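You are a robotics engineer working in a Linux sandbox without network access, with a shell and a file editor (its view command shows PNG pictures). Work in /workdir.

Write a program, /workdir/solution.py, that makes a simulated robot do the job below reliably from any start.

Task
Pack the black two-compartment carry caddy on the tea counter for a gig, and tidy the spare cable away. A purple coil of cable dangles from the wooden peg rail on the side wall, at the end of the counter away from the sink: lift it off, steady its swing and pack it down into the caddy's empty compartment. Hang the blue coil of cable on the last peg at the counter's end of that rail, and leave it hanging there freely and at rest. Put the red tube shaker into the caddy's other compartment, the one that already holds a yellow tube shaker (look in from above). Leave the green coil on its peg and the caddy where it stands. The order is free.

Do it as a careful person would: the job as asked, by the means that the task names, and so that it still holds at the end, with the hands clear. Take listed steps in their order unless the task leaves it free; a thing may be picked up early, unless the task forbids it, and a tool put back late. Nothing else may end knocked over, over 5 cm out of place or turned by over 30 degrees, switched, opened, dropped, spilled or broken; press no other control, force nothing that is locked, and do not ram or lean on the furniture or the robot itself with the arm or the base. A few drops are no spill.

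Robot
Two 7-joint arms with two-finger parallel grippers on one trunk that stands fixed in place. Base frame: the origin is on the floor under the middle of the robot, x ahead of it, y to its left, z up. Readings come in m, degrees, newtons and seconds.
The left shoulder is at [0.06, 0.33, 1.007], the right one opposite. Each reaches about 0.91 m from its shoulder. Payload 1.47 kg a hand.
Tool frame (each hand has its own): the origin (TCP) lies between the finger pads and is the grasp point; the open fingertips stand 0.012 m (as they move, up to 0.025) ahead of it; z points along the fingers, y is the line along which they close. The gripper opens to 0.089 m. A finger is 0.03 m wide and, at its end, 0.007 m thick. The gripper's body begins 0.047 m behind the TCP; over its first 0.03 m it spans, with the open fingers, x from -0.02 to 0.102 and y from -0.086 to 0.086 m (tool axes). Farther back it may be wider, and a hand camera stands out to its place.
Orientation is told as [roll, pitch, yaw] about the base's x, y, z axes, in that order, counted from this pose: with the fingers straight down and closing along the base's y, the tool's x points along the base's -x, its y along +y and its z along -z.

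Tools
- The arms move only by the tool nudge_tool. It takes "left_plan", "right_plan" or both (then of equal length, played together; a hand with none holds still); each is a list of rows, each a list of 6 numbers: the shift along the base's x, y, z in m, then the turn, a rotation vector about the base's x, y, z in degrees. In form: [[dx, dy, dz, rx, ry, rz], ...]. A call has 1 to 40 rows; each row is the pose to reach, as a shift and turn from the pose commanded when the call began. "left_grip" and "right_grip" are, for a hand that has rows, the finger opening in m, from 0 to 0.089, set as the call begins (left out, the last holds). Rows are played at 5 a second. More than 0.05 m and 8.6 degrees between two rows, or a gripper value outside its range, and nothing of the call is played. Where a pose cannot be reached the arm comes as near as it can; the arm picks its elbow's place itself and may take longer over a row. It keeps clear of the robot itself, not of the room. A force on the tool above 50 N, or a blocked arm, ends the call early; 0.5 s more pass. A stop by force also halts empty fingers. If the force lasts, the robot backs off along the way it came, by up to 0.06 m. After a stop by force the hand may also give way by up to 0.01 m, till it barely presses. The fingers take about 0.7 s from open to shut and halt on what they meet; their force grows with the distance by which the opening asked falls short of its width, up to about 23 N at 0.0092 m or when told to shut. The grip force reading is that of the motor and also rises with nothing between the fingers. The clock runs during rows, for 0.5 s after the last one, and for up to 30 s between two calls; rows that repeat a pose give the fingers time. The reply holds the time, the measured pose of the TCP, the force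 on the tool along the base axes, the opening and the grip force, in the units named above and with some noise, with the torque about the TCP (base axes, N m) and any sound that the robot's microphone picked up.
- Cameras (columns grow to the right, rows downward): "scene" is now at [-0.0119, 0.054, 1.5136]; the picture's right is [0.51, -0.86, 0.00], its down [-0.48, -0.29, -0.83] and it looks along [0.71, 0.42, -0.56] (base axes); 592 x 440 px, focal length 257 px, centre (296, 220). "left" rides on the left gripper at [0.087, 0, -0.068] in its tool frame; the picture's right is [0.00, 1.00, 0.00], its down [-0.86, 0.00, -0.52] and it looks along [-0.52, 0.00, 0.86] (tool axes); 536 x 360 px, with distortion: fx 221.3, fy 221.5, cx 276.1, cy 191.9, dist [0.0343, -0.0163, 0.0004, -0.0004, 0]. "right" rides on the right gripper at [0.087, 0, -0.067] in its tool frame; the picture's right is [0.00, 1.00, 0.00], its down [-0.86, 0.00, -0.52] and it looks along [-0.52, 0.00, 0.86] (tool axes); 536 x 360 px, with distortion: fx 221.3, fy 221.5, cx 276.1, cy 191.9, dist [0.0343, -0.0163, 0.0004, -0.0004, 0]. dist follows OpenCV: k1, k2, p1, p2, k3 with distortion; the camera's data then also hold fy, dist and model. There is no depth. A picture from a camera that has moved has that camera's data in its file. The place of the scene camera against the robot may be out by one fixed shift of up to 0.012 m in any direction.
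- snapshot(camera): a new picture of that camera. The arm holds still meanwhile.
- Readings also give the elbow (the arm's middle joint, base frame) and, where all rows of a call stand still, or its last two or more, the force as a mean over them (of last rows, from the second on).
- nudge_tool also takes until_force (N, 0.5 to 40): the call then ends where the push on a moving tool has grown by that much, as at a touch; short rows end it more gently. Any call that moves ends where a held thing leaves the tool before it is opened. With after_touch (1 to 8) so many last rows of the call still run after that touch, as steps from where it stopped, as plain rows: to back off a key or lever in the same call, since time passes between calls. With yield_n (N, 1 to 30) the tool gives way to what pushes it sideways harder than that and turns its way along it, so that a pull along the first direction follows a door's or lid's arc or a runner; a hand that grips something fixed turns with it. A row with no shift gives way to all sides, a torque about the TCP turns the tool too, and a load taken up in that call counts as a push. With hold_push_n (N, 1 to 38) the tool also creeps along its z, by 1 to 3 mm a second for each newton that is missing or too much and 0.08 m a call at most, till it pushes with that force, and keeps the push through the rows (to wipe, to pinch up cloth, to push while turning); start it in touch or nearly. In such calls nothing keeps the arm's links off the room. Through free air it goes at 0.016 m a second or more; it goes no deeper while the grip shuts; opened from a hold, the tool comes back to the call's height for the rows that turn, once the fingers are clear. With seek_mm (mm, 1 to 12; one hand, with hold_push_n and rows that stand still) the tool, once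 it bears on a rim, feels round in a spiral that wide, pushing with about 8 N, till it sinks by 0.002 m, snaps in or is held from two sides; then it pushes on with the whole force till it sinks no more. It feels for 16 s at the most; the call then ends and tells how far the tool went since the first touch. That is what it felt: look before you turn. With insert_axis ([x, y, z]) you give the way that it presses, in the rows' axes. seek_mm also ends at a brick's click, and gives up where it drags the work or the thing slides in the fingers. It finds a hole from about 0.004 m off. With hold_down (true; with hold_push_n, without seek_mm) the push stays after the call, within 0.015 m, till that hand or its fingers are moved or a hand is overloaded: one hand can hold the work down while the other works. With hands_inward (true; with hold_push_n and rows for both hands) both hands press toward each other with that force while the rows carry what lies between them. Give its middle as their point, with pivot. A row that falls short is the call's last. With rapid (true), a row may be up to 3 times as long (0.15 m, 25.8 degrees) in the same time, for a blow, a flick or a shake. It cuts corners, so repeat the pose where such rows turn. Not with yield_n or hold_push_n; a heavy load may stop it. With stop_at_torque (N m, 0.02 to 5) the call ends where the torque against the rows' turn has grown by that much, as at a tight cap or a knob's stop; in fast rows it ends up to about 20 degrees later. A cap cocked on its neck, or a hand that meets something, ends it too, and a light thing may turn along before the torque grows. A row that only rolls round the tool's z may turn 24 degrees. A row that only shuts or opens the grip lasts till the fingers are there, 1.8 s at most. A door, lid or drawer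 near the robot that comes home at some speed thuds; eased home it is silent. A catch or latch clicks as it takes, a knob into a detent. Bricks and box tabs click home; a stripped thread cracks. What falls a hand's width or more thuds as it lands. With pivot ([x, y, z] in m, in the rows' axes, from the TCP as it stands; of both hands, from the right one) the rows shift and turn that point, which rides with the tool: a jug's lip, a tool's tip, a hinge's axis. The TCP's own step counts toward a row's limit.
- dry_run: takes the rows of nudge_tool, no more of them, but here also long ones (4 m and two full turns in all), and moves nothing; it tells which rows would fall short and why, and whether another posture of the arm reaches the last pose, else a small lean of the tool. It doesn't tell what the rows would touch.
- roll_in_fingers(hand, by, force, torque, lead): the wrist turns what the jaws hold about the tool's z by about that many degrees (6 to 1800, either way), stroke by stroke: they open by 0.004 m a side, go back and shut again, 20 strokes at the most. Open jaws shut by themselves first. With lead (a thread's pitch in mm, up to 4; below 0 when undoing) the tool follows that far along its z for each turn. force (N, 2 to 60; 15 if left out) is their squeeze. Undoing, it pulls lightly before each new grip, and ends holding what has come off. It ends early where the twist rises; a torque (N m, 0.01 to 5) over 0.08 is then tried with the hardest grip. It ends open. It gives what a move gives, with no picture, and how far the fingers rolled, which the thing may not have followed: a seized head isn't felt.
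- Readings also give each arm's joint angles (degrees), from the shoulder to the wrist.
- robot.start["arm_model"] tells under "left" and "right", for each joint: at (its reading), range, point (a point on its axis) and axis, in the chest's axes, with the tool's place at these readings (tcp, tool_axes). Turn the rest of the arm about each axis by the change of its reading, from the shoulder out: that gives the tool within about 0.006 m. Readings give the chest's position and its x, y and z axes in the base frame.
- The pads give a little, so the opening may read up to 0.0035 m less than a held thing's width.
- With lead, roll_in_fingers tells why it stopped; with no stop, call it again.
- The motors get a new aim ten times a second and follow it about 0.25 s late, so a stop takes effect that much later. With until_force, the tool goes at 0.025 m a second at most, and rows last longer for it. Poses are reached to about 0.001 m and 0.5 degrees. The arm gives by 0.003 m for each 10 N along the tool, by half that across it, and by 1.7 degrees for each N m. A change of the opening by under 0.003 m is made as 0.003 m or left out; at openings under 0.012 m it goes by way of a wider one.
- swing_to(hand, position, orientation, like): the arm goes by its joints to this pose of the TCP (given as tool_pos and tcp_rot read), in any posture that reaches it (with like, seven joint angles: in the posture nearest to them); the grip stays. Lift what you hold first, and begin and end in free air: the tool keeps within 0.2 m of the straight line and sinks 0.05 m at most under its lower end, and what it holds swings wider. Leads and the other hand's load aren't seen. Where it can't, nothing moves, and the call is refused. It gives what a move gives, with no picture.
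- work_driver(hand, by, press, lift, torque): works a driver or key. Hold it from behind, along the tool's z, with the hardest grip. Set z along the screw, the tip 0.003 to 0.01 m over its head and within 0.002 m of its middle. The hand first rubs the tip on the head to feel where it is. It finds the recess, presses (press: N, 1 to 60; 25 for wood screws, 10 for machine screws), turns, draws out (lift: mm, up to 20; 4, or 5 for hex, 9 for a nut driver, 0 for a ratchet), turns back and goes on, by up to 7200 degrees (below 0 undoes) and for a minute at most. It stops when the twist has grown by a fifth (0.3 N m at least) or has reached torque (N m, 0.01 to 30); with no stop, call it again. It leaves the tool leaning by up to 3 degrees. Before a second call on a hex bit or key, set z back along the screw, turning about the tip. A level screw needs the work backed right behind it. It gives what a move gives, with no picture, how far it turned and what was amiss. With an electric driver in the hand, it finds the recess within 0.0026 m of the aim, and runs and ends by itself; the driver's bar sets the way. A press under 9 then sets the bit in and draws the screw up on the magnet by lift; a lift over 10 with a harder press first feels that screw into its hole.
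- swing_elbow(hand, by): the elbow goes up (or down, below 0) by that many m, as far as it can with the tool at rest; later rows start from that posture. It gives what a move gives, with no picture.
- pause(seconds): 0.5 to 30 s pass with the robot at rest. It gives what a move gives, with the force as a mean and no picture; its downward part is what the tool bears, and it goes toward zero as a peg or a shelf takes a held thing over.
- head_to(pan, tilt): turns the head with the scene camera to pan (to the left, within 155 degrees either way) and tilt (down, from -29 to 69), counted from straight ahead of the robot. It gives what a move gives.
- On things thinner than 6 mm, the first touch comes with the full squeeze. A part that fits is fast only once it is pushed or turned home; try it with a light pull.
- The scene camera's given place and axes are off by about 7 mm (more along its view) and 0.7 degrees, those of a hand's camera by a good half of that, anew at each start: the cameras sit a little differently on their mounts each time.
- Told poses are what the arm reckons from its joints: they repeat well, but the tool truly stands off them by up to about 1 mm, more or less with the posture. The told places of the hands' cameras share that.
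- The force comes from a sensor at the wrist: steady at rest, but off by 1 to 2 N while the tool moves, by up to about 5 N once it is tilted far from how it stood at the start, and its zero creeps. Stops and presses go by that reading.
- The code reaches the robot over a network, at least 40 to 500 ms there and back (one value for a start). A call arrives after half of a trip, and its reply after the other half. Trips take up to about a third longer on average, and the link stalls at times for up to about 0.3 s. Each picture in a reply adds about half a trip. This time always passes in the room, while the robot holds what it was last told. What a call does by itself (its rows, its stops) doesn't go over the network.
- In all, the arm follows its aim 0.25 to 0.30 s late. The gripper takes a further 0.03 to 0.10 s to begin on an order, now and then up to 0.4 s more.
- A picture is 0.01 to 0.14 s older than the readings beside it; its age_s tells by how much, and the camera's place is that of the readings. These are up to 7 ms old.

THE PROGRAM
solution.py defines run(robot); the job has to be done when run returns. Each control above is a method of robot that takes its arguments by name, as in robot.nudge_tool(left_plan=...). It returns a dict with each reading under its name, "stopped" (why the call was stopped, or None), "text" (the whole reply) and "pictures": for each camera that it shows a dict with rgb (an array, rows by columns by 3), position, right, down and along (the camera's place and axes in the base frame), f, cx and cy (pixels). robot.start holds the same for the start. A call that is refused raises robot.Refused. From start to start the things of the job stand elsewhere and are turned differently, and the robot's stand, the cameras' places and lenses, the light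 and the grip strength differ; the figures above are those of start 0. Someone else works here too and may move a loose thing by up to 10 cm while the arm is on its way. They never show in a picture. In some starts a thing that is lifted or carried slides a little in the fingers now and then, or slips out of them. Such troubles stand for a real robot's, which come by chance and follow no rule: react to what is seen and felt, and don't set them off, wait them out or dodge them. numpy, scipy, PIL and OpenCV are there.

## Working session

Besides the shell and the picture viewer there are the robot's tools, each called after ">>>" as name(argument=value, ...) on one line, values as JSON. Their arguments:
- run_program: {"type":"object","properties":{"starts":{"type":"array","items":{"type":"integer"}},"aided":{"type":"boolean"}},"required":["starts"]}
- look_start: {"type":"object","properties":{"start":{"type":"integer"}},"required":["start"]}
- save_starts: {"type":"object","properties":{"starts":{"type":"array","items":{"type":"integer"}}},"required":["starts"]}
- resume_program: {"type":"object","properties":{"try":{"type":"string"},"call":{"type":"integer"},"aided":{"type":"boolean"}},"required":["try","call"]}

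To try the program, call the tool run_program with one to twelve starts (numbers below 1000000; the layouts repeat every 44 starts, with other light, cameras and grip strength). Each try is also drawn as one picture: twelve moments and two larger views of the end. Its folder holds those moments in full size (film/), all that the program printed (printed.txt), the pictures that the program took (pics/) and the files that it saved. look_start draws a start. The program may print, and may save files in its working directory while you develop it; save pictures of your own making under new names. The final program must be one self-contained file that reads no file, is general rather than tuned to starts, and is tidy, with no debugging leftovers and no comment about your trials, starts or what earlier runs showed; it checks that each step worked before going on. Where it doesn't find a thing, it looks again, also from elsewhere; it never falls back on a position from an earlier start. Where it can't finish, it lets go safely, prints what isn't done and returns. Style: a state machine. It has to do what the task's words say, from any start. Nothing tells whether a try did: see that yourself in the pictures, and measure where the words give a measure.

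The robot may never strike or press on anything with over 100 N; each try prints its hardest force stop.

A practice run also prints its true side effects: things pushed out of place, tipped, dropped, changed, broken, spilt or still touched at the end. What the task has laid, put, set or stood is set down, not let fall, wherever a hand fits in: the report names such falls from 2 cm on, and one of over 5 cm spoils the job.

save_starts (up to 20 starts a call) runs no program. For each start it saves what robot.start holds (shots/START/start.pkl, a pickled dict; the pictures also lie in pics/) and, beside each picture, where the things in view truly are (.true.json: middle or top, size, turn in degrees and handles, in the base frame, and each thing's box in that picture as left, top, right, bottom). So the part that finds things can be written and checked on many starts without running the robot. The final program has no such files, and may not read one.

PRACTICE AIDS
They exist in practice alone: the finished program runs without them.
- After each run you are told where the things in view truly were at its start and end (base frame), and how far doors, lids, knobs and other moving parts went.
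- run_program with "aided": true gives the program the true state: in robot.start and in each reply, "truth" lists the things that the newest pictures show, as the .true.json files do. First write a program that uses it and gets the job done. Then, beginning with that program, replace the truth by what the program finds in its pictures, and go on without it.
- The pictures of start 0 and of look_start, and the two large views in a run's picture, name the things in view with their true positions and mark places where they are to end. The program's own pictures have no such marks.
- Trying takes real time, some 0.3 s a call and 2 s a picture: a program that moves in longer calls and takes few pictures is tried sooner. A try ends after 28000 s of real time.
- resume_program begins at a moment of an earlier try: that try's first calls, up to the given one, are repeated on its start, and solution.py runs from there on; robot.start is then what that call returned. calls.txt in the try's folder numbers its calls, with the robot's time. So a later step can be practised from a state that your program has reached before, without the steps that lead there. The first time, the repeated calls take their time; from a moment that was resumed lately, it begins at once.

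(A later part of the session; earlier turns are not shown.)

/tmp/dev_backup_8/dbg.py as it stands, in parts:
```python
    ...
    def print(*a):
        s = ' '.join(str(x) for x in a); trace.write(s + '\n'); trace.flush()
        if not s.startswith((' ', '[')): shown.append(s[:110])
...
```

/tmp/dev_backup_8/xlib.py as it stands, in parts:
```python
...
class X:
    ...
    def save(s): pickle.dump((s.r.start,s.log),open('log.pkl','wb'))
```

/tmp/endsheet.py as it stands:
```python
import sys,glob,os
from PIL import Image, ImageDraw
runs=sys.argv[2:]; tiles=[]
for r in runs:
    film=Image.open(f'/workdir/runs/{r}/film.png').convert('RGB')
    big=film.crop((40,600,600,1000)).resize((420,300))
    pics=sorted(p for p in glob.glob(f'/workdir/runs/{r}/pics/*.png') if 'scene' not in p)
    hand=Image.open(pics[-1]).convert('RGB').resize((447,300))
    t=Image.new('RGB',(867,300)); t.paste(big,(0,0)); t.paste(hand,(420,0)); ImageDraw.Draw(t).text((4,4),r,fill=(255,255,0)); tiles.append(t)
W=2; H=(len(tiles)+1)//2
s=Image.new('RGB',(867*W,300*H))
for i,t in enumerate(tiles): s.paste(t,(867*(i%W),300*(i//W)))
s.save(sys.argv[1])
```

View /tmp/end_a.png

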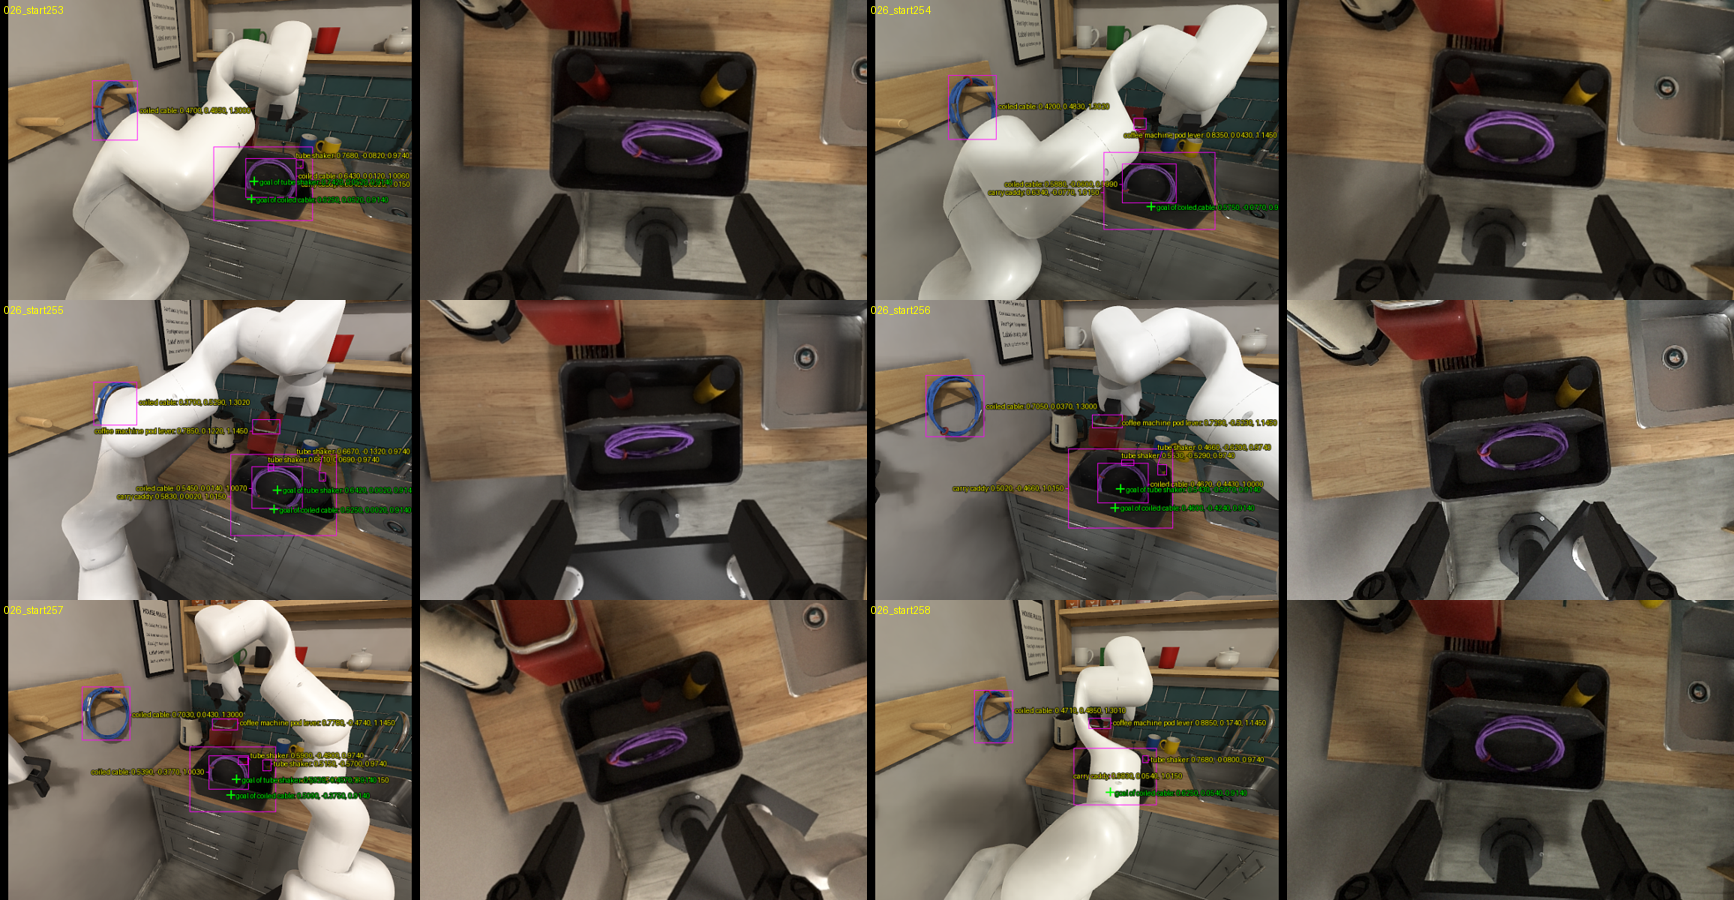

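View /tmp/end_b.png

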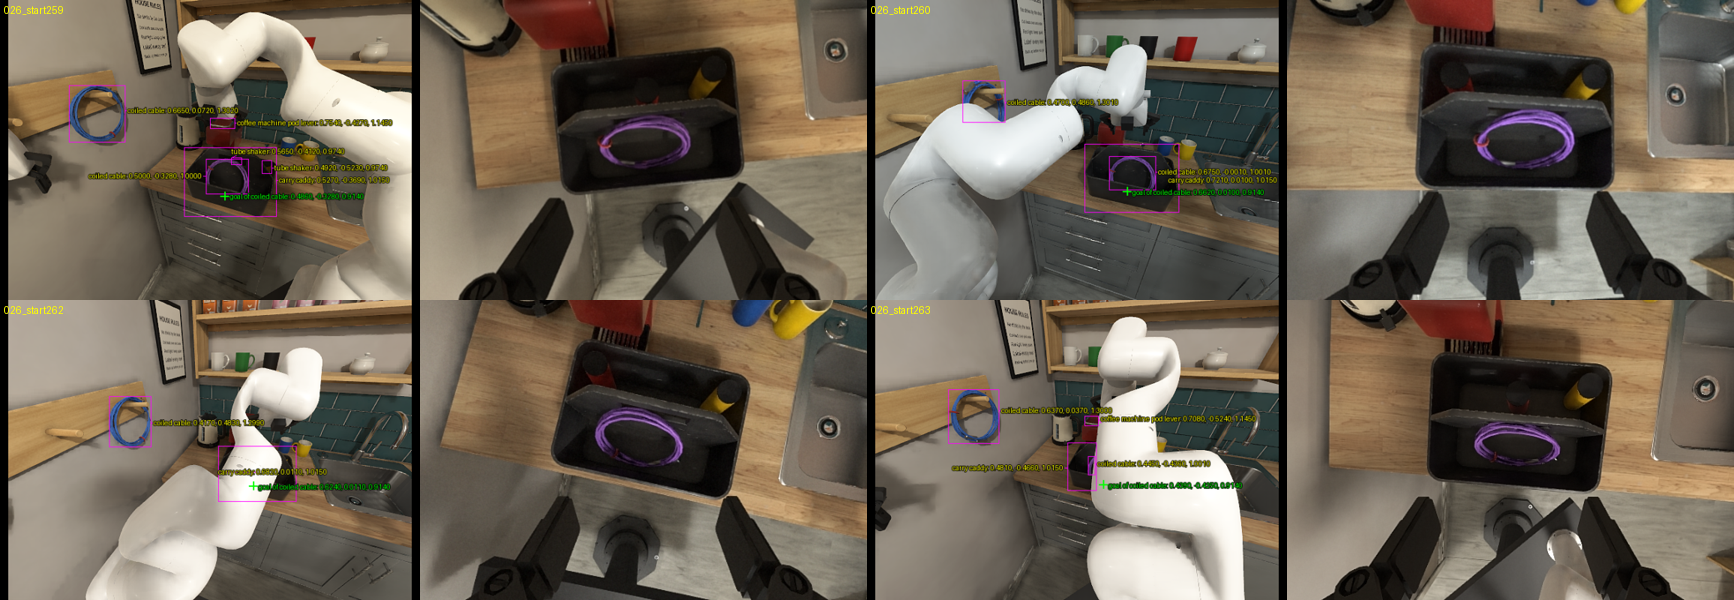

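```bash
cd /workdir; cat runs/026_start253/printed.txt; sed -n 85,145p runs/026_start253/calls.txt | awk '{printf "%s:%s:%s ", $1,$2,$4}'; echo; python - <<'E'
from PIL import Image, ImageDraw
import glob,os
ps=sorted(glob.glob('/workdir/runs/026_start253/pics/*_left.png'))[-16:]
s=Image.new('RGB',(402*4,270*4))
for i,p in enumerate(ps):
    im=Image.open(p).convert('RGB').resize((402,270)); ImageDraw.Draw(im).text((4,4),os.path.basename(p),fill=(255,255,0)); s.paste(im,(402*(i%4),270*(i//4)))
s.save('/tmp/m.png')
E
```

```text
take (red): stopped in row 4 (left hand): the held thing left the tool; the commanded pose is now the measured one
lower (red): stopped in row 5 (left hand): the force on the tool changed by as much as was asked; the commanded pose now lies on the row's line, as far along as the tool got
done
85:243.8:snapshot 86:249.8:nudge_tool 87:250.1:snapshot 88:253.0:nudge_tool 89:255.3:nudge_tool 90:257.1:nudge_tool 91:261.1:nudge_tool 92:263.1:pause 93:263.3:snapshot 94:295.1:nudge_tool 95:300.8:nudge_tool 96:301.1:snapshot 97:306.1:nudge_tool 98:308.3:nudge_tool 99:308.5:snapshot 100:310.5:nudge_tool 101:310.8:snapshot 102:312.6:nudge_tool 103:314.3:nudge_tool 104:317.0:pause 105:317.3:snapshot 106:317.7:snapshot 107:349.9:nudge_tool 108:353.6:nudge_tool 109:353.9:snapshot 110:358.5:nudge_tool 111:360.8:nudge_tool 112:361.0:snapshot 113:363.2:nudge_tool 114:363.4:snapshot 115:365.3:nudge_tool 116:368.4:nudge_tool 117:370.1:pause 118:370.2:snapshot 119:370.8:snapshot 120:382.9:swing_elbow 121:387.0:nudge_tool 122:395.3:nudge_tool 123:395.6:snapshot 124:398.4:nudge_tool 125:400.2:nudge_tool 126:401.9:pause 127:402.1:snapshot 128:402.6:snapshot 129:409.3:nudge_tool 130:409.6:snapshot 131:412.6:nudge_tool 132:415.4:nudge_tool 133:417.7:nudge_tool 134:419.5:nudge_tool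 135:421.5:nudge_tool 136:424.4:nudge_tool 137:427.1:nudge_tool 138:429.1:pause 139:429.4:snapshot 140:434.4:swing_elbow 141:441.8:nudge_tool 142:443.8:nudge_tool 143:444.0:snapshot 144:445.4:head_to 145:445.6:snapshot 
```

View /tmp/m.png

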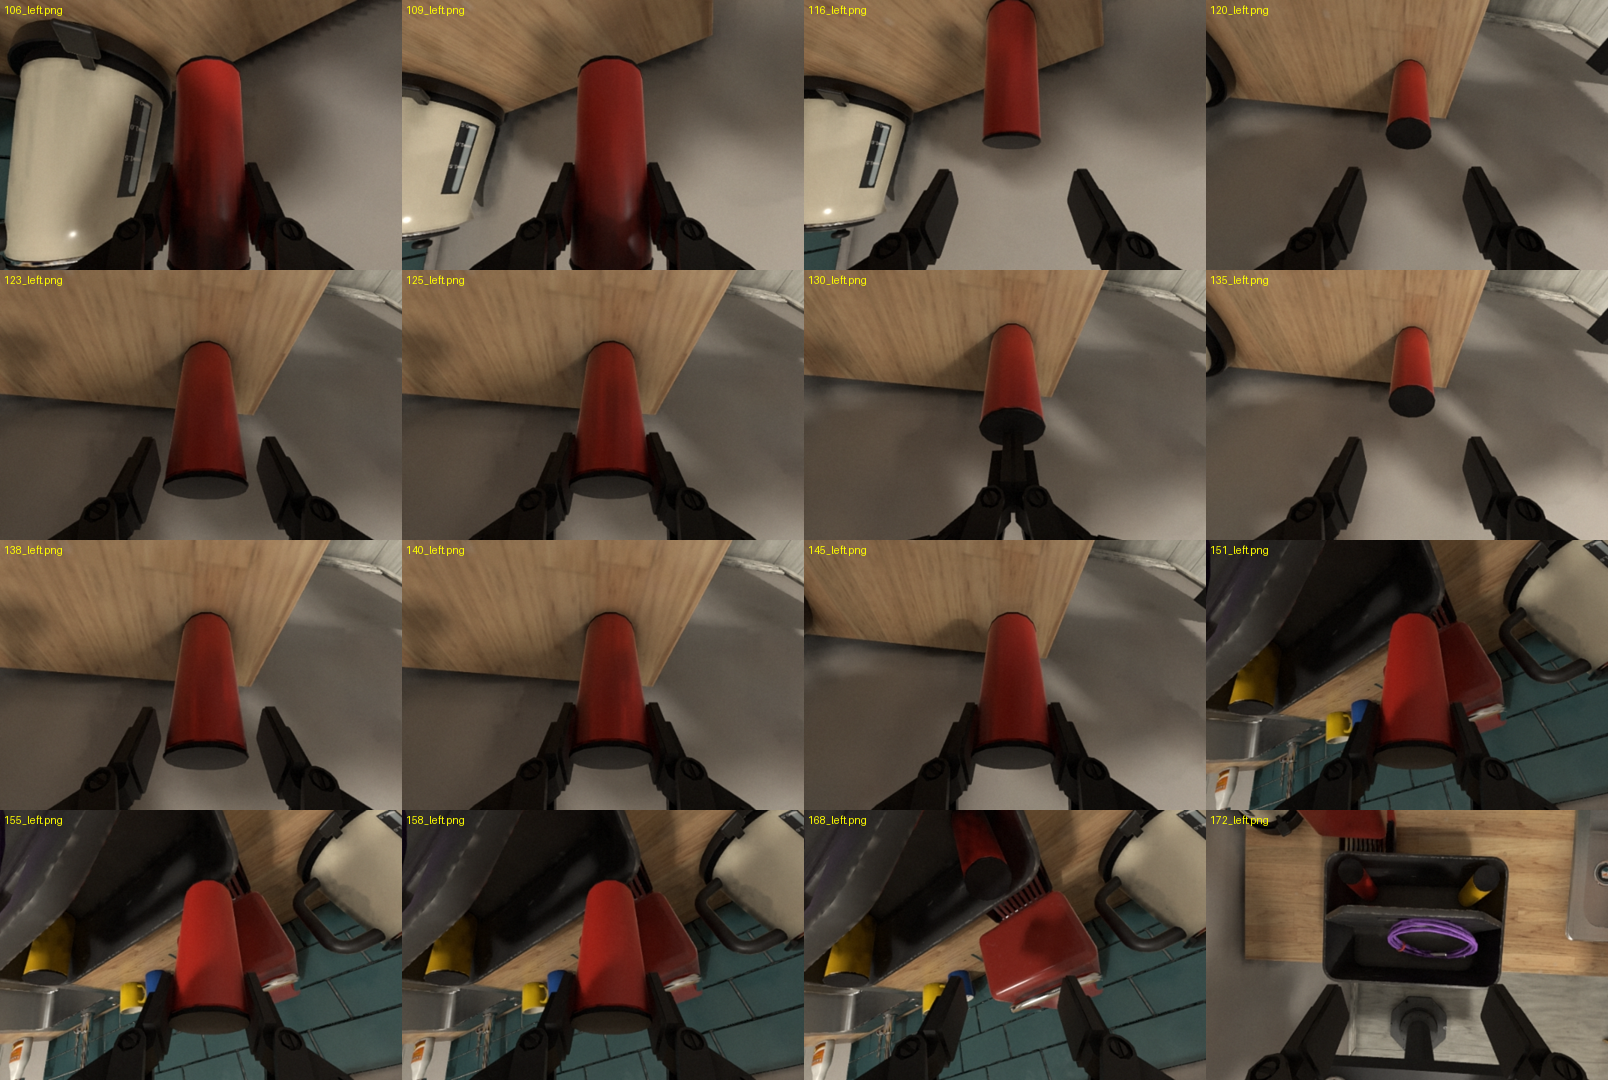

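>>> run_program(starts=[264,265,266,267,268,269,270,271,272,273,274,275])

```text
start 264: the program ran to its end; ended at 379 s after 134 calls; force stops 0; side effects: none; picture: runs/027_start264/film.png
truly, at the start (base frame, m): coiled cable middle [0.37, 0.546, 1.297], turned 0.0 degrees; coiled cable middle [0.58, 0.401, 0.921], turned 180.0 degrees; right cable peg top [0.37, 0.505, 1.374], turned 0.0 degrees; tube shaker middle [0.737, 0.42, 0.97], turned 24.0 degrees; carry caddy middle [0.583, 0.091, 1.015], turned 90.0 degrees
truly, at the end (base frame, m): coiled cable middle [0.539, 0.076, 1.002], turned -24.0 degrees; caddy top [0.525, 0.091, 0.914], turned 90.0 degrees; coiled cable middle [0.37, 0.522, 1.303], turned -179.0 degrees; right cable peg top [0.37, 0.505, 1.374], turned 0.0 degrees; tube shaker middle [0.656, 0.189, 0.974], turned 135.0 degrees; caddy top [0.642, 0.091, 0.914], turned 90.0 degrees; carry caddy middle [0.583, 0.091, 1.015], turned 90.0 degrees; coffee machine pod lever middle [0.785, 0.211, 1.145], turned to -0.0 degrees (shut 0.0, open 95.0); tube shaker middle [0.668, -0.043, 0.974], turned 0.0 degrees
truly, parts that move: coffee machine pod lever turns from 0 (shut) to 95 (open) degrees: -0 at the start, -0 to -0 on the way, -0 at the end; kettle lid turns from 0 (shut) to 82 (open) degrees: -0 at the start, -0 to -0 on the way, -0 at the end; kettle switch turns from 0 (shut) to 14 (open) degrees: -0 at the start, -0 to -0 on the way, -0 at the end; coffee machine brew button slides from 0 (shut) to 2 (open) mm: -0 at the start, -0 to -0 on the way, -0 at the end; top tea counter drawer slides from 0 (shut) to 475 (open) mm: 0 at the start, 0 to 0 on the way, 0 at the end; second tea counter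 drawer slides from 0 (shut) to 475 (open) mm: 0 at the start, 0 to 0 on the way, 0 at the end
done

start 265: the program ran to its end; ended at 335 s after 121 calls; force stops 0; side effects: none; picture: runs/027_start265/film.png
truly, at the start (base frame, m): coiled cable middle [0.719, 0.054, 1.297], turned -45.0 degrees; caddy top [0.504, -0.379, 0.914], turned 45.0 degrees; coiled cable middle [0.762, -0.199, 0.921], turned 135.0 degrees; right cable peg top [0.689, 0.025, 1.374], turned -45.0 degrees; tube shaker middle [0.897, -0.287, 0.97], turned -78.0 degrees; coiled cable middle [0.393, 0.379, 1.297], turned -45.0 degrees; carry caddy middle [0.545, -0.421, 1.015], turned 45.0 degrees; tube shaker middle [0.51, -0.575, 0.974], turned -45.0 degrees
truly, at the end (base frame, m): coiled cable middle [0.509, -0.394, 0.999], turned 62.0 degrees; caddy top [0.504, -0.38, 0.914], turned 45.0 degrees; coiled cable middle [0.699, 0.035, 1.303], turned 137.0 degrees; right cable peg top [0.689, 0.025, 1.374], turned -45.0 degrees; tube shaker middle [0.589, -0.475, 0.974], turned 40.0 degrees; coiled cable middle [0.393, 0.379, 1.297], turned -45.0 degrees; carry caddy middle [0.545, -0.421, 1.015], turned 45.0 degrees; coffee machine pod lever middle [0.773, -0.479, 1.145], turned to -0.0 degrees (shut 0.0, open 95.0); tube shaker middle [0.51, -0.576, 0.974], turned -45.0 degrees
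truly, parts that move: coffee machine pod lever turns from 0 (shut) to 95 (open) degrees: -0 at the start, -0 to -0 on the way, -0 at the end; kettle switch turns from 0 (shut) to 14 (open) degrees: -0 at the start, -0 to -0 on the way, -0 at the end; kettle lid turns from 0 (shut) to 82 (open) degrees: -0 at the start, -0 to -0 on the way, -0 at the end; coffee machine brew button slides from 0 (shut) to 2 (open) mm: -0 at the start, -0 to -0 on the way, -0 at the end; top tea counter drawer slides from 0 (shut) to 475 (open) mm: 0 at the start, 0 to 0 on the way, 0 at the end; second tea counter drawer slides from 0 (shut) to 475 (open) mm: 0 at the start, 0 to 0 on the way, 0 at the end
done

start 266: the program ran to its end; ended at 370 s after 132 calls; force stops 0; side effects: none; picture: runs/027_start266/film.png
truly, at the start (base frame, m): coiled cable middle [0.37, 0.496, 1.297], turned 0.0 degrees; coiled cable middle [0.58, 0.279, 0.921], turned 180.0 degrees; right cable peg top [0.37, 0.455, 1.374], turned 0.0 degrees; tube shaker middle [0.725, 0.325, 0.97], turned -7.0 degrees
truly, at the end (base frame, m): coiled cable middle [0.539, -0.027, 1.002], turned -115.0 degrees; caddy top [0.525, -0.031, 0.914], turned 90.0 degrees; coiled cable middle [0.371, 0.474, 1.303], turned -178.0 degrees; right cable peg top [0.37, 0.455, 1.374], turned 0.0 degrees; tube shaker middle [0.664, 0.011, 0.974], turned -22.0 degrees; caddy top [0.642, -0.031, 0.914], turned 90.0 degrees; carry caddy middle [0.584, -0.031, 1.015], turned 90.0 degrees; coffee machine pod lever middle [0.785, 0.089, 1.145], turned to -0.0 degrees (shut 0.0, open 95.0); tube shaker middle [0.668, -0.165, 0.974], turned 0.0 degrees
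truly, parts that move: coffee machine pod lever turns from 0 (shut) to 95 (open) degrees: -0 at the start, -0 to -0 on the way, -0 at the end; kettle lid turns from 0 (shut) to 82 (open) degrees: -0 at the start, -0 to -0 on the way, -0 at the end; kettle switch turns from 0 (shut) to 14 (open) degrees: -0 at the start, -0 to -0 on the way, -0 at the end; coffee machine brew button slides from 0 (shut) to 2 (open) mm: -0 at the start, -0 to -0 on the way, -0 at the end; top tea counter drawer slides from 0 (shut) to 475 (open) mm: 0 at the start, 0 to 0 on the way, 0 at the end; second tea counter drawer slides from 0 (shut) to 475 (open) mm: 0 at the start, 0 to 0 on the way, 0 at the end
done

start 267: the program ran to its end; ended at 447 s after 144 calls; force stops 0; side effects: none; picture: runs/027_start267/film.png
truly, at the start (base frame, m): coiled cable middle [0.719, 0.054, 1.297], turned -45.0 degrees; caddy top [0.435, -0.448, 0.914], turned 45.0 degrees; coiled cable middle [0.674, -0.26, 0.921], turned -50.0 degrees; right cable peg top [0.689, 0.025, 1.374], turned -45.0 degrees; tube shaker middle [0.768, -0.413, 0.97], turned -50.0 degrees; coiled cable middle [0.393, 0.379, 1.297], turned -45.0 degrees; carry caddy middle [0.477, -0.489, 1.015], turned 45.0 degrees; tube shaker middle [0.441, -0.644, 0.974], turned -45.0 degrees; coffee machine pod lever middle [0.704, -0.548, 1.145], turned to -0.0 degrees (shut 0.0, open 95.0)
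truly, at the end (base frame, m): coiled cable middle [0.437, -0.468, 1.0], turned 61.0 degrees; caddy top [0.435, -0.448, 0.914], turned 45.0 degrees; coiled cable middle [0.708, 0.04, 1.3], turned -38.0 degrees; right cable peg top [0.689, 0.025, 1.374], turned -45.0 degrees; tube shaker middle [0.494, -0.546, 0.974], turned 146.0 degrees; caddy top [0.518, -0.531, 0.914], turned 45.0 degrees; coiled cable middle [0.393, 0.379, 1.297], turned -45.0 degrees; carry caddy middle [0.477, -0.49, 1.015], turned 45.0 degrees; coffee machine pod lever middle [0.704, -0.548, 1.145], turned to -0.0 degrees (shut 0.0, open 95.0); tube shaker middle [0.441, -0.644, 0.974], turned -45.0 degrees
truly, parts that move: coffee machine pod lever turns from 0 (shut) to 95 (open) degrees: -0 at the start, -0 to -0 on the way, -0 at the end; kettle switch turns from 0 (shut) to 14 (open) degrees: -0 at the start, -0 to -0 on the way, -0 at the end; kettle lid turns from 0 (shut) to 82 (open) degrees: -0 at the start, -0 to -0 on the way, -0 at the end; top tea counter drawer slides from 0 (shut) to 475 (open) mm: 0 at the start, 0 to 0 on the way, 0 at the end; second tea counter drawer slides from 0 (shut) to 475 (open) mm: 0 at the start, 0 to 0 on the way, 0 at the end
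lower (red): the thing is stopped 0.035 m above its place
done

start 268: the program ran to its end; ended at 476 s after 169 calls; force stops 0; side effects: none; picture: runs/027_start268/film.png
truly, at the start (base frame, m): coiled cable middle [0.648, 0.054, 1.297], turned -45.0 degrees; caddy top [0.435, -0.421, 0.914], turned 45.0 degrees; coiled cable middle [0.726, -0.186, 0.921], turned 111.0 degrees; right cable peg top [0.619, 0.025, 1.374], turned -45.0 degrees; tube shaker middle [0.942, -0.255, 0.97], turned -25.0 degrees; coiled cable middle [0.323, 0.379, 1.297], turned -45.0 degrees; carry caddy middle [0.477, -0.463, 1.015], turned 45.0 degrees; tube shaker middle [0.441, -0.617, 0.974], turned -45.0 degrees; coffee machine pod lever middle [0.704, -0.521, 1.145], turned to -0.0 degrees (shut 0.0, open 95.0)
truly, at the end (base frame, m): coiled cable middle [0.44, -0.425, 0.999], turned 50.0 degrees; caddy top [0.436, -0.422, 0.914], turned 45.0 degrees; coiled cable middle [0.635, 0.04, 1.302], turned 135.0 degrees; right cable peg top [0.619, 0.025, 1.374], turned -45.0 degrees; tube shaker middle [0.531, -0.485, 0.974], turned 149.0 degrees; caddy top [0.518, -0.505, 0.914], turned 45.0 degrees; coiled cable middle [0.323, 0.379, 1.297], turned -45.0 degrees; carry caddy middle [0.477, -0.463, 1.015], turned 45.0 degrees; coffee machine pod lever middle [0.704, -0.521, 1.145], turned to -0.0 degrees (shut 0.0, open 95.0); tube shaker middle [0.441, -0.617, 0.974], turned -45.0 degrees
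truly, parts that move: coffee machine pod lever turns from 0 (shut) to 95 (open) degrees: -0 at the start, -0 to -0 on the way, -0 at the end; coffee machine brew button slides from 0 (shut) to 2 (open) mm: -0 at the start, -0 to -0 on the way, -0 at the end; top tea counter drawer slides from 0 (shut) to 475 (open) mm: 0 at the start, 0 to 0 on the way, 0 at the end; kettle switch turns from 0 (shut) to 14 (open) degrees: -0 at the start, -0 to -0 on the way, -0 at the end; kettle lid turns from 0 (shut) to 82 (open) degrees: -0 at the start, -0 to -0 on the way, -0 at the end; second tea counter drawer slides from 0 (shut) to 475 (open) mm: 0 at the start, 0 to 0 on the way, 0 at the end
carry (red): stopped in row 5 (right hand): the held thing left the tool; the commanded pose is now the measured one
done

start 269: the program ran to its end; ended at 313 s after 113 calls; force stops 0; side effects: none; picture: runs/027_start269/film.png
truly, at the start (base frame, m): coiled cable middle [0.42, 0.496, 1.297], turned 0.0 degrees; coiled cable middle [0.62, 0.265, 0.921], turned 180.0 degrees; tube shaker middle [0.859, 0.248, 0.97], turned 147.0 degrees; tube shaker middle [0.57, 0.063, 0.974], turned 176.0 degrees
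truly, at the end (base frame, m): coiled cable middle [0.738, -0.03, 0.997], turned 179.0 degrees; coiled cable middle [0.422, 0.475, 1.301], turned -179.0 degrees; right cable peg top [0.42, 0.455, 1.374], turned 0.0 degrees; tube shaker middle [0.593, -0.089, 0.974], turned 171.0 degrees; tube shaker middle [0.57, 0.063, 0.974], turned 176.0 degrees; carry caddy middle [0.645, -0.077, 1.015], turned -94.0 degrees; coffee machine pod lever middle [0.876, 0.13, 1.145], turned to -0.0 degrees (shut 0.0, open 95.0)
truly, parts that move: coffee machine pod lever turns from 0 (shut) to 95 (open) degrees: -0 at the start, -0 to -0 on the way, -0 at the end; kettle switch turns from 0 (shut) to 14 (open) degrees: -0 at the start, -0 to -0 on the way, -0 at the end; kettle lid turns from 0 (shut) to 82 (open) degrees: -0 at the start, -0 to -0 on the way, -0 at the end; top tea counter drawer slides from 0 (shut) to 475 (open) mm: 0 at the start, 0 to 0 on the way, 0 at the end; second tea counter drawer slides from 0 (shut) to 475 (open) mm: 0 at the start, 0 to 0 on the way, 0 at the end
done

start 270: the program ran to its end; ended at 374 s after 127 calls; force stops 0; side effects: none; picture: runs/027_start270/film.png
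truly, at the start (base frame, m): coiled cable middle [0.37, 0.496, 1.297], turned 0.0 degrees; coiled cable middle [0.58, 0.246, 0.921], turned 180.0 degrees; right cable peg top [0.37, 0.455, 1.374], turned 0.0 degrees; tube shaker middle [0.747, 0.4, 0.97], turned -61.0 degrees; tube shaker middle [0.667, -0.198, 0.974], turned 0.0 degrees; carry caddy middle [0.583, -0.064, 1.015], turned 90.0 degrees
truly, at the end (base frame, m): coiled cable middle [0.543, -0.059, 1.001], turned 42.0 degrees; caddy top [0.525, -0.064, 0.914], turned 90.0 degrees; coiled cable middle [0.368, 0.479, 1.3], turned 174.0 degrees; right cable peg top [0.37, 0.455, 1.374], turned 0.0 degrees; tube shaker middle [0.668, -0.007, 0.974], turned -113.0 degrees; caddy top [0.642, -0.064, 0.914], turned 90.0 degrees; carry caddy middle [0.584, -0.064, 1.015], turned 90.0 degrees; coffee machine pod lever middle [0.785, 0.056, 1.145], turned to -0.0 degrees (shut 0.0, open 95.0); tube shaker middle [0.668, -0.198, 0.974], turned 0.0 degrees
truly, parts that move: coffee machine pod lever turns from 0 (shut) to 95 (open) degrees: -0 at the start, -0 to -0 on the way, -0 at the end; kettle switch turns from 0 (shut) to 14 (open) degrees: -0 at the start, -0 to -0 on the way, -0 at the end; kettle lid turns from 0 (shut) to 82 (open) degrees: -0 at the start, -0 to -0 on the way, -0 at the end; top tea counter drawer slides from 0 (shut) to 475 (open) mm: 0 at the start, 0 to 0 on the way, 0 at the end; second tea counter drawer slides from 0 (shut) to 475 (open) mm: 0 at the start, 0 to 0 on the way, 0 at the end
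carry (red): stopped in row 5 (left hand): the held thing left the tool; the commanded pose is now the measured one
done

start 271: the program ran to its end; ended at 301 s after 101 calls; force stops 0; side effects: none; picture: runs/027_start271/film.png
truly, at the start (base frame, m): coiled cable middle [0.648, 0.054, 1.297], turned -45.0 degrees; caddy top [0.357, -0.456, 0.914], turned 45.0 degrees; coiled cable middle [0.665, -0.247, 0.921], turned -138.0 degrees; right cable peg top [0.619, 0.025, 1.374], turned -45.0 degrees; tube shaker middle [0.808, -0.315, 0.97], turned -25.0 degrees; carry caddy middle [0.398, -0.497, 1.015], turned 45.0 degrees; coffee machine pod lever middle [0.626, -0.556, 1.145], turned to -0.0 degrees (shut 0.0, open 95.0); tube shaker middle [0.363, -0.652, 0.974], turned -45.0 degrees
truly, at the end (base frame, m): coiled cable middle [0.359, -0.466, 0.997], turned 100.0 degrees; caddy top [0.357, -0.456, 0.914], turned 45.0 degrees; coiled cable middle [0.635, 0.038, 1.302], turned 135.0 degrees; right cable peg top [0.619, 0.025, 1.374], turned -45.0 degrees; tube shaker middle [0.451, -0.533, 0.974], turned 85.0 degrees; coffee machine pod lever middle [0.626, -0.556, 1.145], turned to -0.0 degrees (shut 0.0, open 95.0); carry caddy middle [0.398, -0.498, 1.015], turned 45.0 degrees; tube shaker middle [0.363, -0.652, 0.974], turned -45.0 degrees
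truly, parts that move: coffee machine pod lever turns from 0 (shut) to 95 (open) degrees: -0 at the start, -0 to -0 on the way, -0 at the end; kettle lid turns from 0 (shut) to 82 (open) degrees: -0 at the start, -0 to -0 on the way, -0 at the end; kettle switch turns from 0 (shut) to 14 (open) degrees: -0 at the start, -0 to -0 on the way, -0 at the end; coffee machine brew button slides from 0 (shut) to 2 (open) mm: -0 at the start, -0 to -0 on the way, -0 at the end; top tea counter drawer slides from 0 (shut) to 475 (open) mm: 0 at the start, 0 to 0 on the way, 0 at the end; second tea counter drawer slides from 0 (shut) to 475 (open) mm: 0 at the start, 0 to 0 on the way, 0 at the end
done

start 272: the program ran to its end; ended at 403 s after 128 calls; force stops 0; side effects: none; picture: runs/027_start272/film.png
truly, at the start (base frame, m): coiled cable middle [0.42, 0.496, 1.297], turned 0.0 degrees; coiled cable middle [0.63, 0.369, 0.921], turned 180.0 degrees; tube shaker middle [0.802, 0.425, 0.97], turned -7.0 degrees
truly, at the end (base frame, m): coiled cable middle [0.588, 0.073, 0.999], turned 38.0 degrees; caddy top [0.575, 0.059, 0.914], turned 90.0 degrees; coiled cable middle [0.418, 0.476, 1.302], turned -178.0 degrees; right cable peg top [0.42, 0.455, 1.374], turned 0.0 degrees; tube shaker middle [0.716, 0.101, 0.974], turned -45.0 degrees; caddy top [0.692, 0.059, 0.914], turned 90.0 degrees; carry caddy middle [0.634, 0.059, 1.015], turned 90.0 degrees; tube shaker middle [0.718, -0.075, 0.974], turned 0.0 degrees
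truly, parts that move: coffee machine pod lever turns from 0 (shut) to 95 (open) degrees: -0 at the start, -0 to -0 on the way, -0 at the end; kettle switch turns from 0 (shut) to 14 (open) degrees: -0 at the start, -0 to -0 on the way, -0 at the end; kettle lid turns from 0 (shut) to 82 (open) degrees: -0 at the start, -0 to -0 on the way, -0 at the end; top tea counter drawer slides from 0 (shut) to 475 (open) mm: 0 at the start, 0 to 0 on the way, 0 at the end; second tea counter drawer slides from 0 (shut) to 475 (open) mm: 0 at the start, 0 to 0 on the way, 0 at the end
done

start 273: the program ran to its end; ended at 323 s after 100 calls; force stops 0; side effects: none; picture: runs/027_start273/film.png
truly, at the start (base frame, m): coiled cable middle [0.86, 0.337, 1.297], turned -45.0 degrees; caddy top [0.599, -0.143, 0.914], turned 45.0 degrees; coiled cable middle [0.906, 0.073, 0.921], turned -32.0 degrees; right cable peg top [0.831, 0.308, 1.374], turned -45.0 degrees; tube shaker middle [1.034, -0.043, 0.97], turned -40.0 degrees; tube shaker middle [0.605, -0.338, 0.974], turned -45.0 degrees; coiled cable middle [0.535, 0.662, 1.297], turned -45.0 degrees; carry caddy middle [0.641, -0.184, 1.015], turned 45.0 degrees
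truly, at the end (base frame, m): coiled cable middle [0.632, -0.12, 0.998], turned 50.0 degrees; caddy top [0.6, -0.143, 0.914], turned 45.0 degrees; coiled cable middle [0.845, 0.32, 1.301], turned -42.0 degrees; right cable peg top [0.831, 0.308, 1.374], turned -45.0 degrees; tube shaker middle [1.034, -0.043, 0.97], turned -40.0 degrees; carry caddy middle [0.641, -0.184, 1.015], turned 45.0 degrees; coffee machine pod lever middle [0.868, -0.242, 1.145], turned to -0.0 degrees (shut 0.0, open 95.0); tube shaker middle [0.606, -0.339, 0.974], turned -45.0 degrees
truly, parts that move: coffee machine pod lever turns from 0 (shut) to 95 (open) degrees: -0 at the start, -0 to -0 on the way, -0 at the end; kettle switch turns from 0 (shut) to 14 (open) degrees: -0 at the start, -0 to -0 on the way, -0 at the end; coffee machine brew button slides from 0 (shut) to 2 (open) mm: -0 at the start, -0 to -0 on the way, -0 at the end; top tea counter drawer slides from 0 (shut) to 475 (open) mm: 0 at the start, 0 to 0 on the way, 0 at the end; kettle lid turns from 0 (shut) to 82 (open) degrees: -0 at the start, -0 to -0 on the way, -0 at the end; second tea counter drawer slides from 0 (shut) to 475 (open) mm: 0 at the start, 0 to 0 on the way, 0 at the end
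no arm reaches the red thing with a grasp that is of use
no arm reaches the red thing with a grasp that is of use
no arm reaches the red thing with a grasp that is of use
not done: the red shaker isn't in the yellow shaker's compartment

start 274: the program ran to its end; ended at 621 s after 190 calls; force stops 0; side effects: none; picture: runs/027_start274/film.png
truly, at the start (base frame, m): coiled cable middle [0.47, 0.546, 1.297], turned 0.0 degrees; coiled cable middle [0.68, 0.347, 0.921], turned 180.0 degrees; tube shaker middle [0.846, 0.357, 0.97], turned -59.0 degrees
truly, at the end (base frame, m): coiled cable middle [0.641, 0.042, 1.001], turned -134.0 degrees; caddy top [0.625, 0.037, 0.914], turned 90.0 degrees; coiled cable middle [0.471, 0.535, 1.301], turned -176.0 degrees; right cable peg top [0.47, 0.505, 1.374], turned 0.0 degrees; tube shaker middle [0.77, 0.167, 0.974], turned -92.0 degrees; caddy top [0.742, 0.037, 0.914], turned 90.0 degrees; carry caddy middle [0.683, 0.037, 1.015], turned 90.0 degrees; coffee machine pod lever middle [0.885, 0.157, 1.145], turned to -0.0 degrees (shut 0.0, open 95.0); tube shaker middle [0.768, -0.097, 0.974], turned 0.0 degrees
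truly, parts that move: coffee machine pod lever turns from 0 (shut) to 95 (open) degrees: -0 at the start, -0 to -0 on the way, -0 at the end; kettle lid turns from 0 (shut) to 82 (open) degrees: -0 at the start, -0 to -0 on the way, -0 at the end; coffee machine brew button slides from 0 (shut) to 2 (open) mm: -0 at the start, -0 to -0 on the way, -0 at the end; top tea counter drawer slides from 0 (shut) to 475 (open) mm: 0 at the start, 0 to 0 on the way, 0 at the end; kettle switch turns from 0 (shut) to 14 (open) degrees: -0 at the start, -0 to -0 on the way, -0 at the end; second tea counter drawer slides from 0 (shut) to 475 (open) mm: 0 at the start, 0 to 0 on the way, 0 at the end
carry (red): stopped in row 24 (left hand): the held thing left the tool; the commanded pose is now the measured one
take (red): stopped in row 7 (left hand): the held thing left the tool; the commanded pose is now the measured one
done

start 275: the program ran to its end; ended at 308 s after 105 calls; force stops 0; side effects: none; picture: runs/027_start275/film.png
truly, at the start (base frame, m): coiled cable middle [0.37, 0.546, 1.297], turned 0.0 degrees; coiled cable middle [0.58, 0.285, 0.921], turned 180.0 degrees; right cable peg top [0.37, 0.505, 1.374], turned 0.0 degrees; tube shaker middle [0.734, 0.293, 0.97], turned -74.0 degrees
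truly, at the end (base frame, m): coiled cable middle [0.534, -0.048, 0.998], turned -145.0 degrees; caddy top [0.526, -0.026, 0.914], turned 90.0 degrees; coiled cable middle [0.371, 0.533, 1.301], turned -176.0 degrees; right cable peg top [0.37, 0.505, 1.374], turned 0.0 degrees; tube shaker middle [0.661, 0.043, 0.974], turned -102.0 degrees; caddy top [0.643, -0.026, 0.914], turned 90.0 degrees; carry caddy middle [0.584, -0.026, 1.015], turned 90.0 degrees; tube shaker middle [0.668, -0.16, 0.974], turned 0.0 degrees
truly, parts that move: kettle lid turns from 0 (shut) to 82 (open) degrees: -0 at the start, -0 to -0 on the way, -0 at the end; coffee machine pod lever turns from 0 (shut) to 95 (open) degrees: -0 at the start, -0 to -0 on the way, -0 at the end; kettle switch turns from 0 (shut) to 14 (open) degrees: -0 at the start, -0 to -0 on the way, -0 at the end; coffee machine brew button slides from 0 (shut) to 2 (open) mm: -0 at the start, -0 to -0 on the way, -0 at the end; top tea counter drawer slides from 0 (shut) to 475 (open) mm: 0 at the start, 0 to 0 on the way, 0 at the end; second tea counter drawer slides from 0 (shut) to 475 (open) mm: 0 at the start, 0 to 0 on the way, 0 at the end
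done
```

```bash
cd /workdir; python /tmp/endsheet.py /tmp/end_a.png 027_start264 027_start265 027_start266 027_start267 027_start268 027_start269; python /tmp/endsheet.py /tmp/end_b.png 027_start270 027_start271 027_start272 027_start273 027_start274 027_start275; for r in runs/026_* runs/027_*; do cmp -s $r/solution.py solution.py || echo differs $r; done
```

```text
(no output)
```

View /tmp/end_a.png

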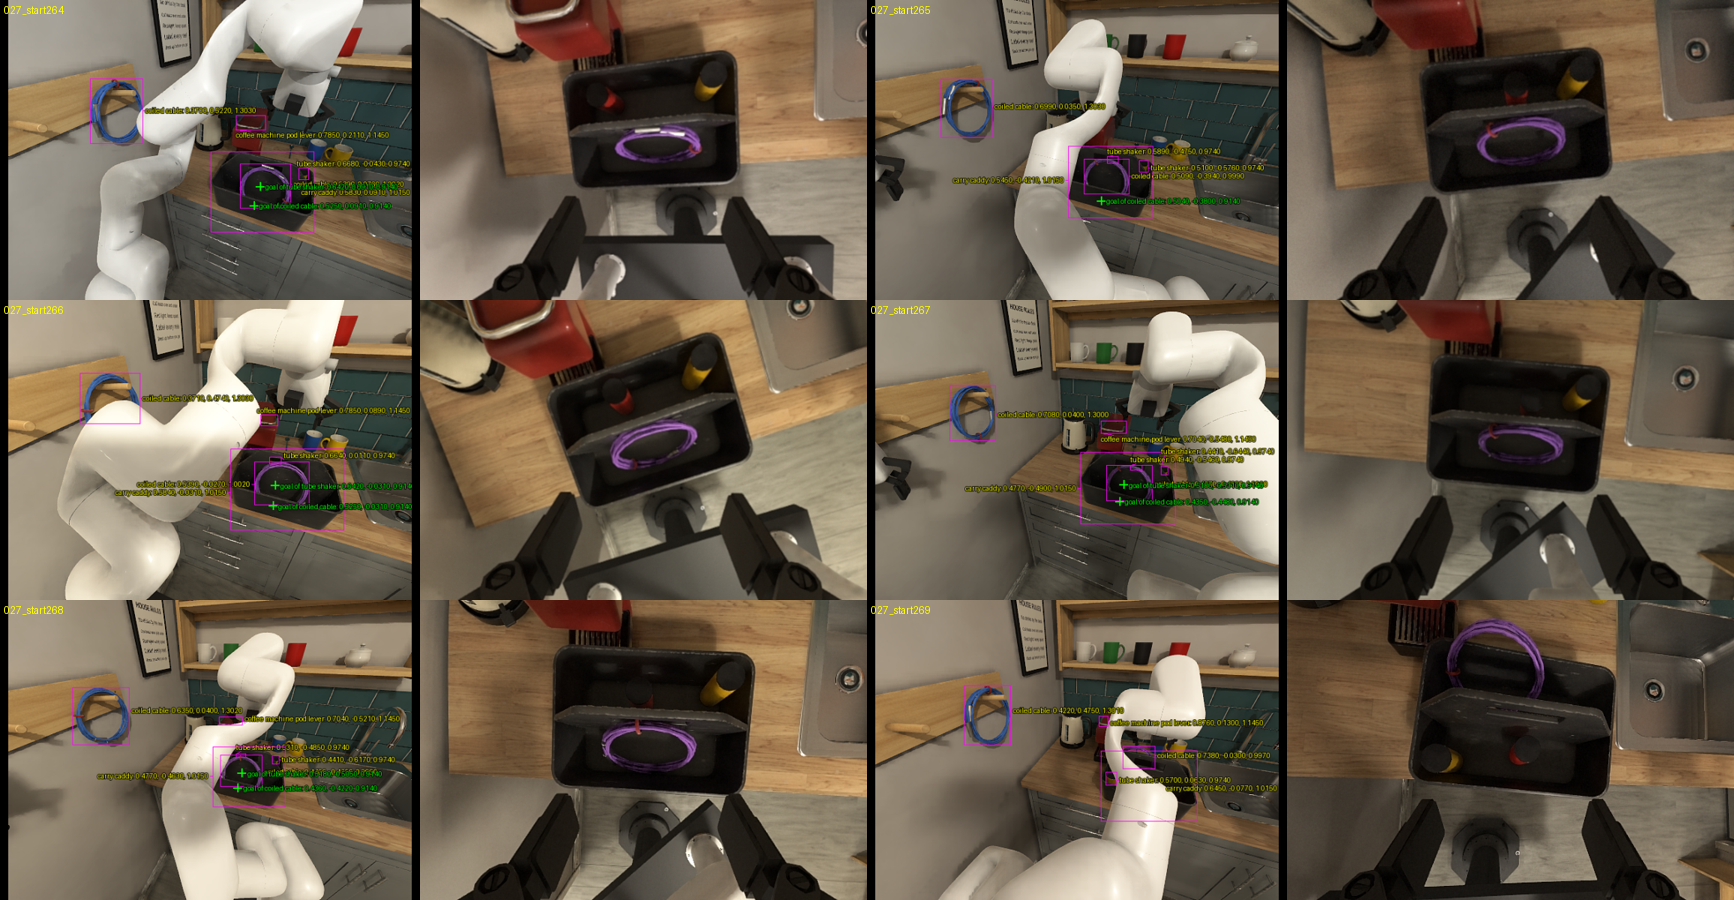

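View /tmp/end_b.png

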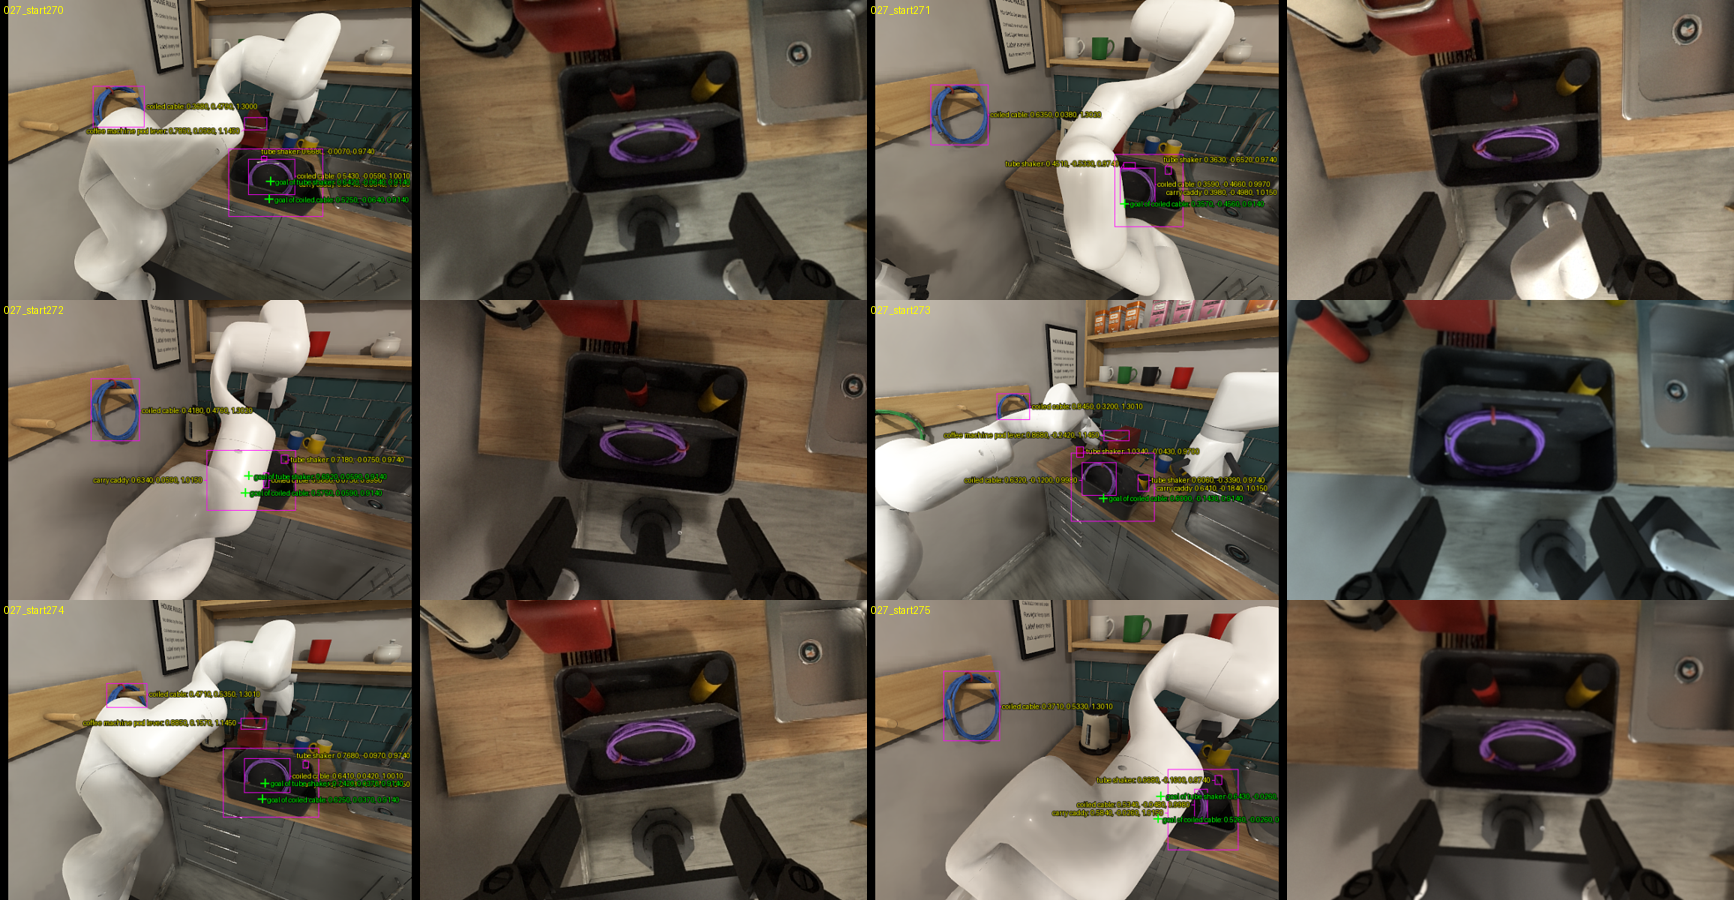

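```bash
cd /workdir; cat > /tmp/slips.py <<'E'
import glob,os,json
from PIL import Image, ImageDraw
tiles=[]
for r in ['026_start254','027_start268','027_start270','027_start274']:
    calls=[l.split() for l in open(f'runs/{r}/calls.txt') if l[0].isdigit()]
    pics=sorted(glob.glob(f'runs/{r}/pics/*.png'))
    pics=[p for p in pics if not os.path.basename(p).startswith('000')]
    snaps=[i for i,c in enumerate(calls) if c[3]=='snapshot']
    assert len(snaps)==len(pics),(r,len(snaps),len(pics))
    for i,c in enumerate(calls[:-2]):
        if c[3]=='pause' and float(c[1])-float(calls[i-1][1])>2.35 and calls[i+1][3]==calls[i+2][3]=='snapshot' and calls[i-1][3]=='nudge_tool':
            k=snaps.index(i+1)
            t=Image.new('RGB',(402*2+364,270))
            t.paste(Image.open(pics[k]).convert('RGB').resize((402,270)),(0,0))
            t.paste(Image.open(pics[k+1]).convert('RGB').resize((364,270)),(402,0))
            t.paste(Image.open(pics[k+2]).convert('RGB').resize((402,270)),(766,0))
            ImageDraw.Draw(t).text((4,4),f'{r} call {c[0]}',fill=(255,255,0)); tiles.append(t); print(r,c)
s=Image.new('RGB',(1168,270*len(tiles)))
for i,t in enumerate(tiles): s.paste(t,(0,270*i))
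s.save('/tmp/m.png')
E
python /tmp/slips.py
```

```text
026_start254 ['132', '401.4', 's', 'pause']
027_start268 ['130', '373.8', 's', 'pause']
027_start270 ['93', '277.4', 's', 'pause']
027_start274 ['136', '427.0', 's', 'pause']
027_start274 ['152', '492.3', 's', 'pause']
```

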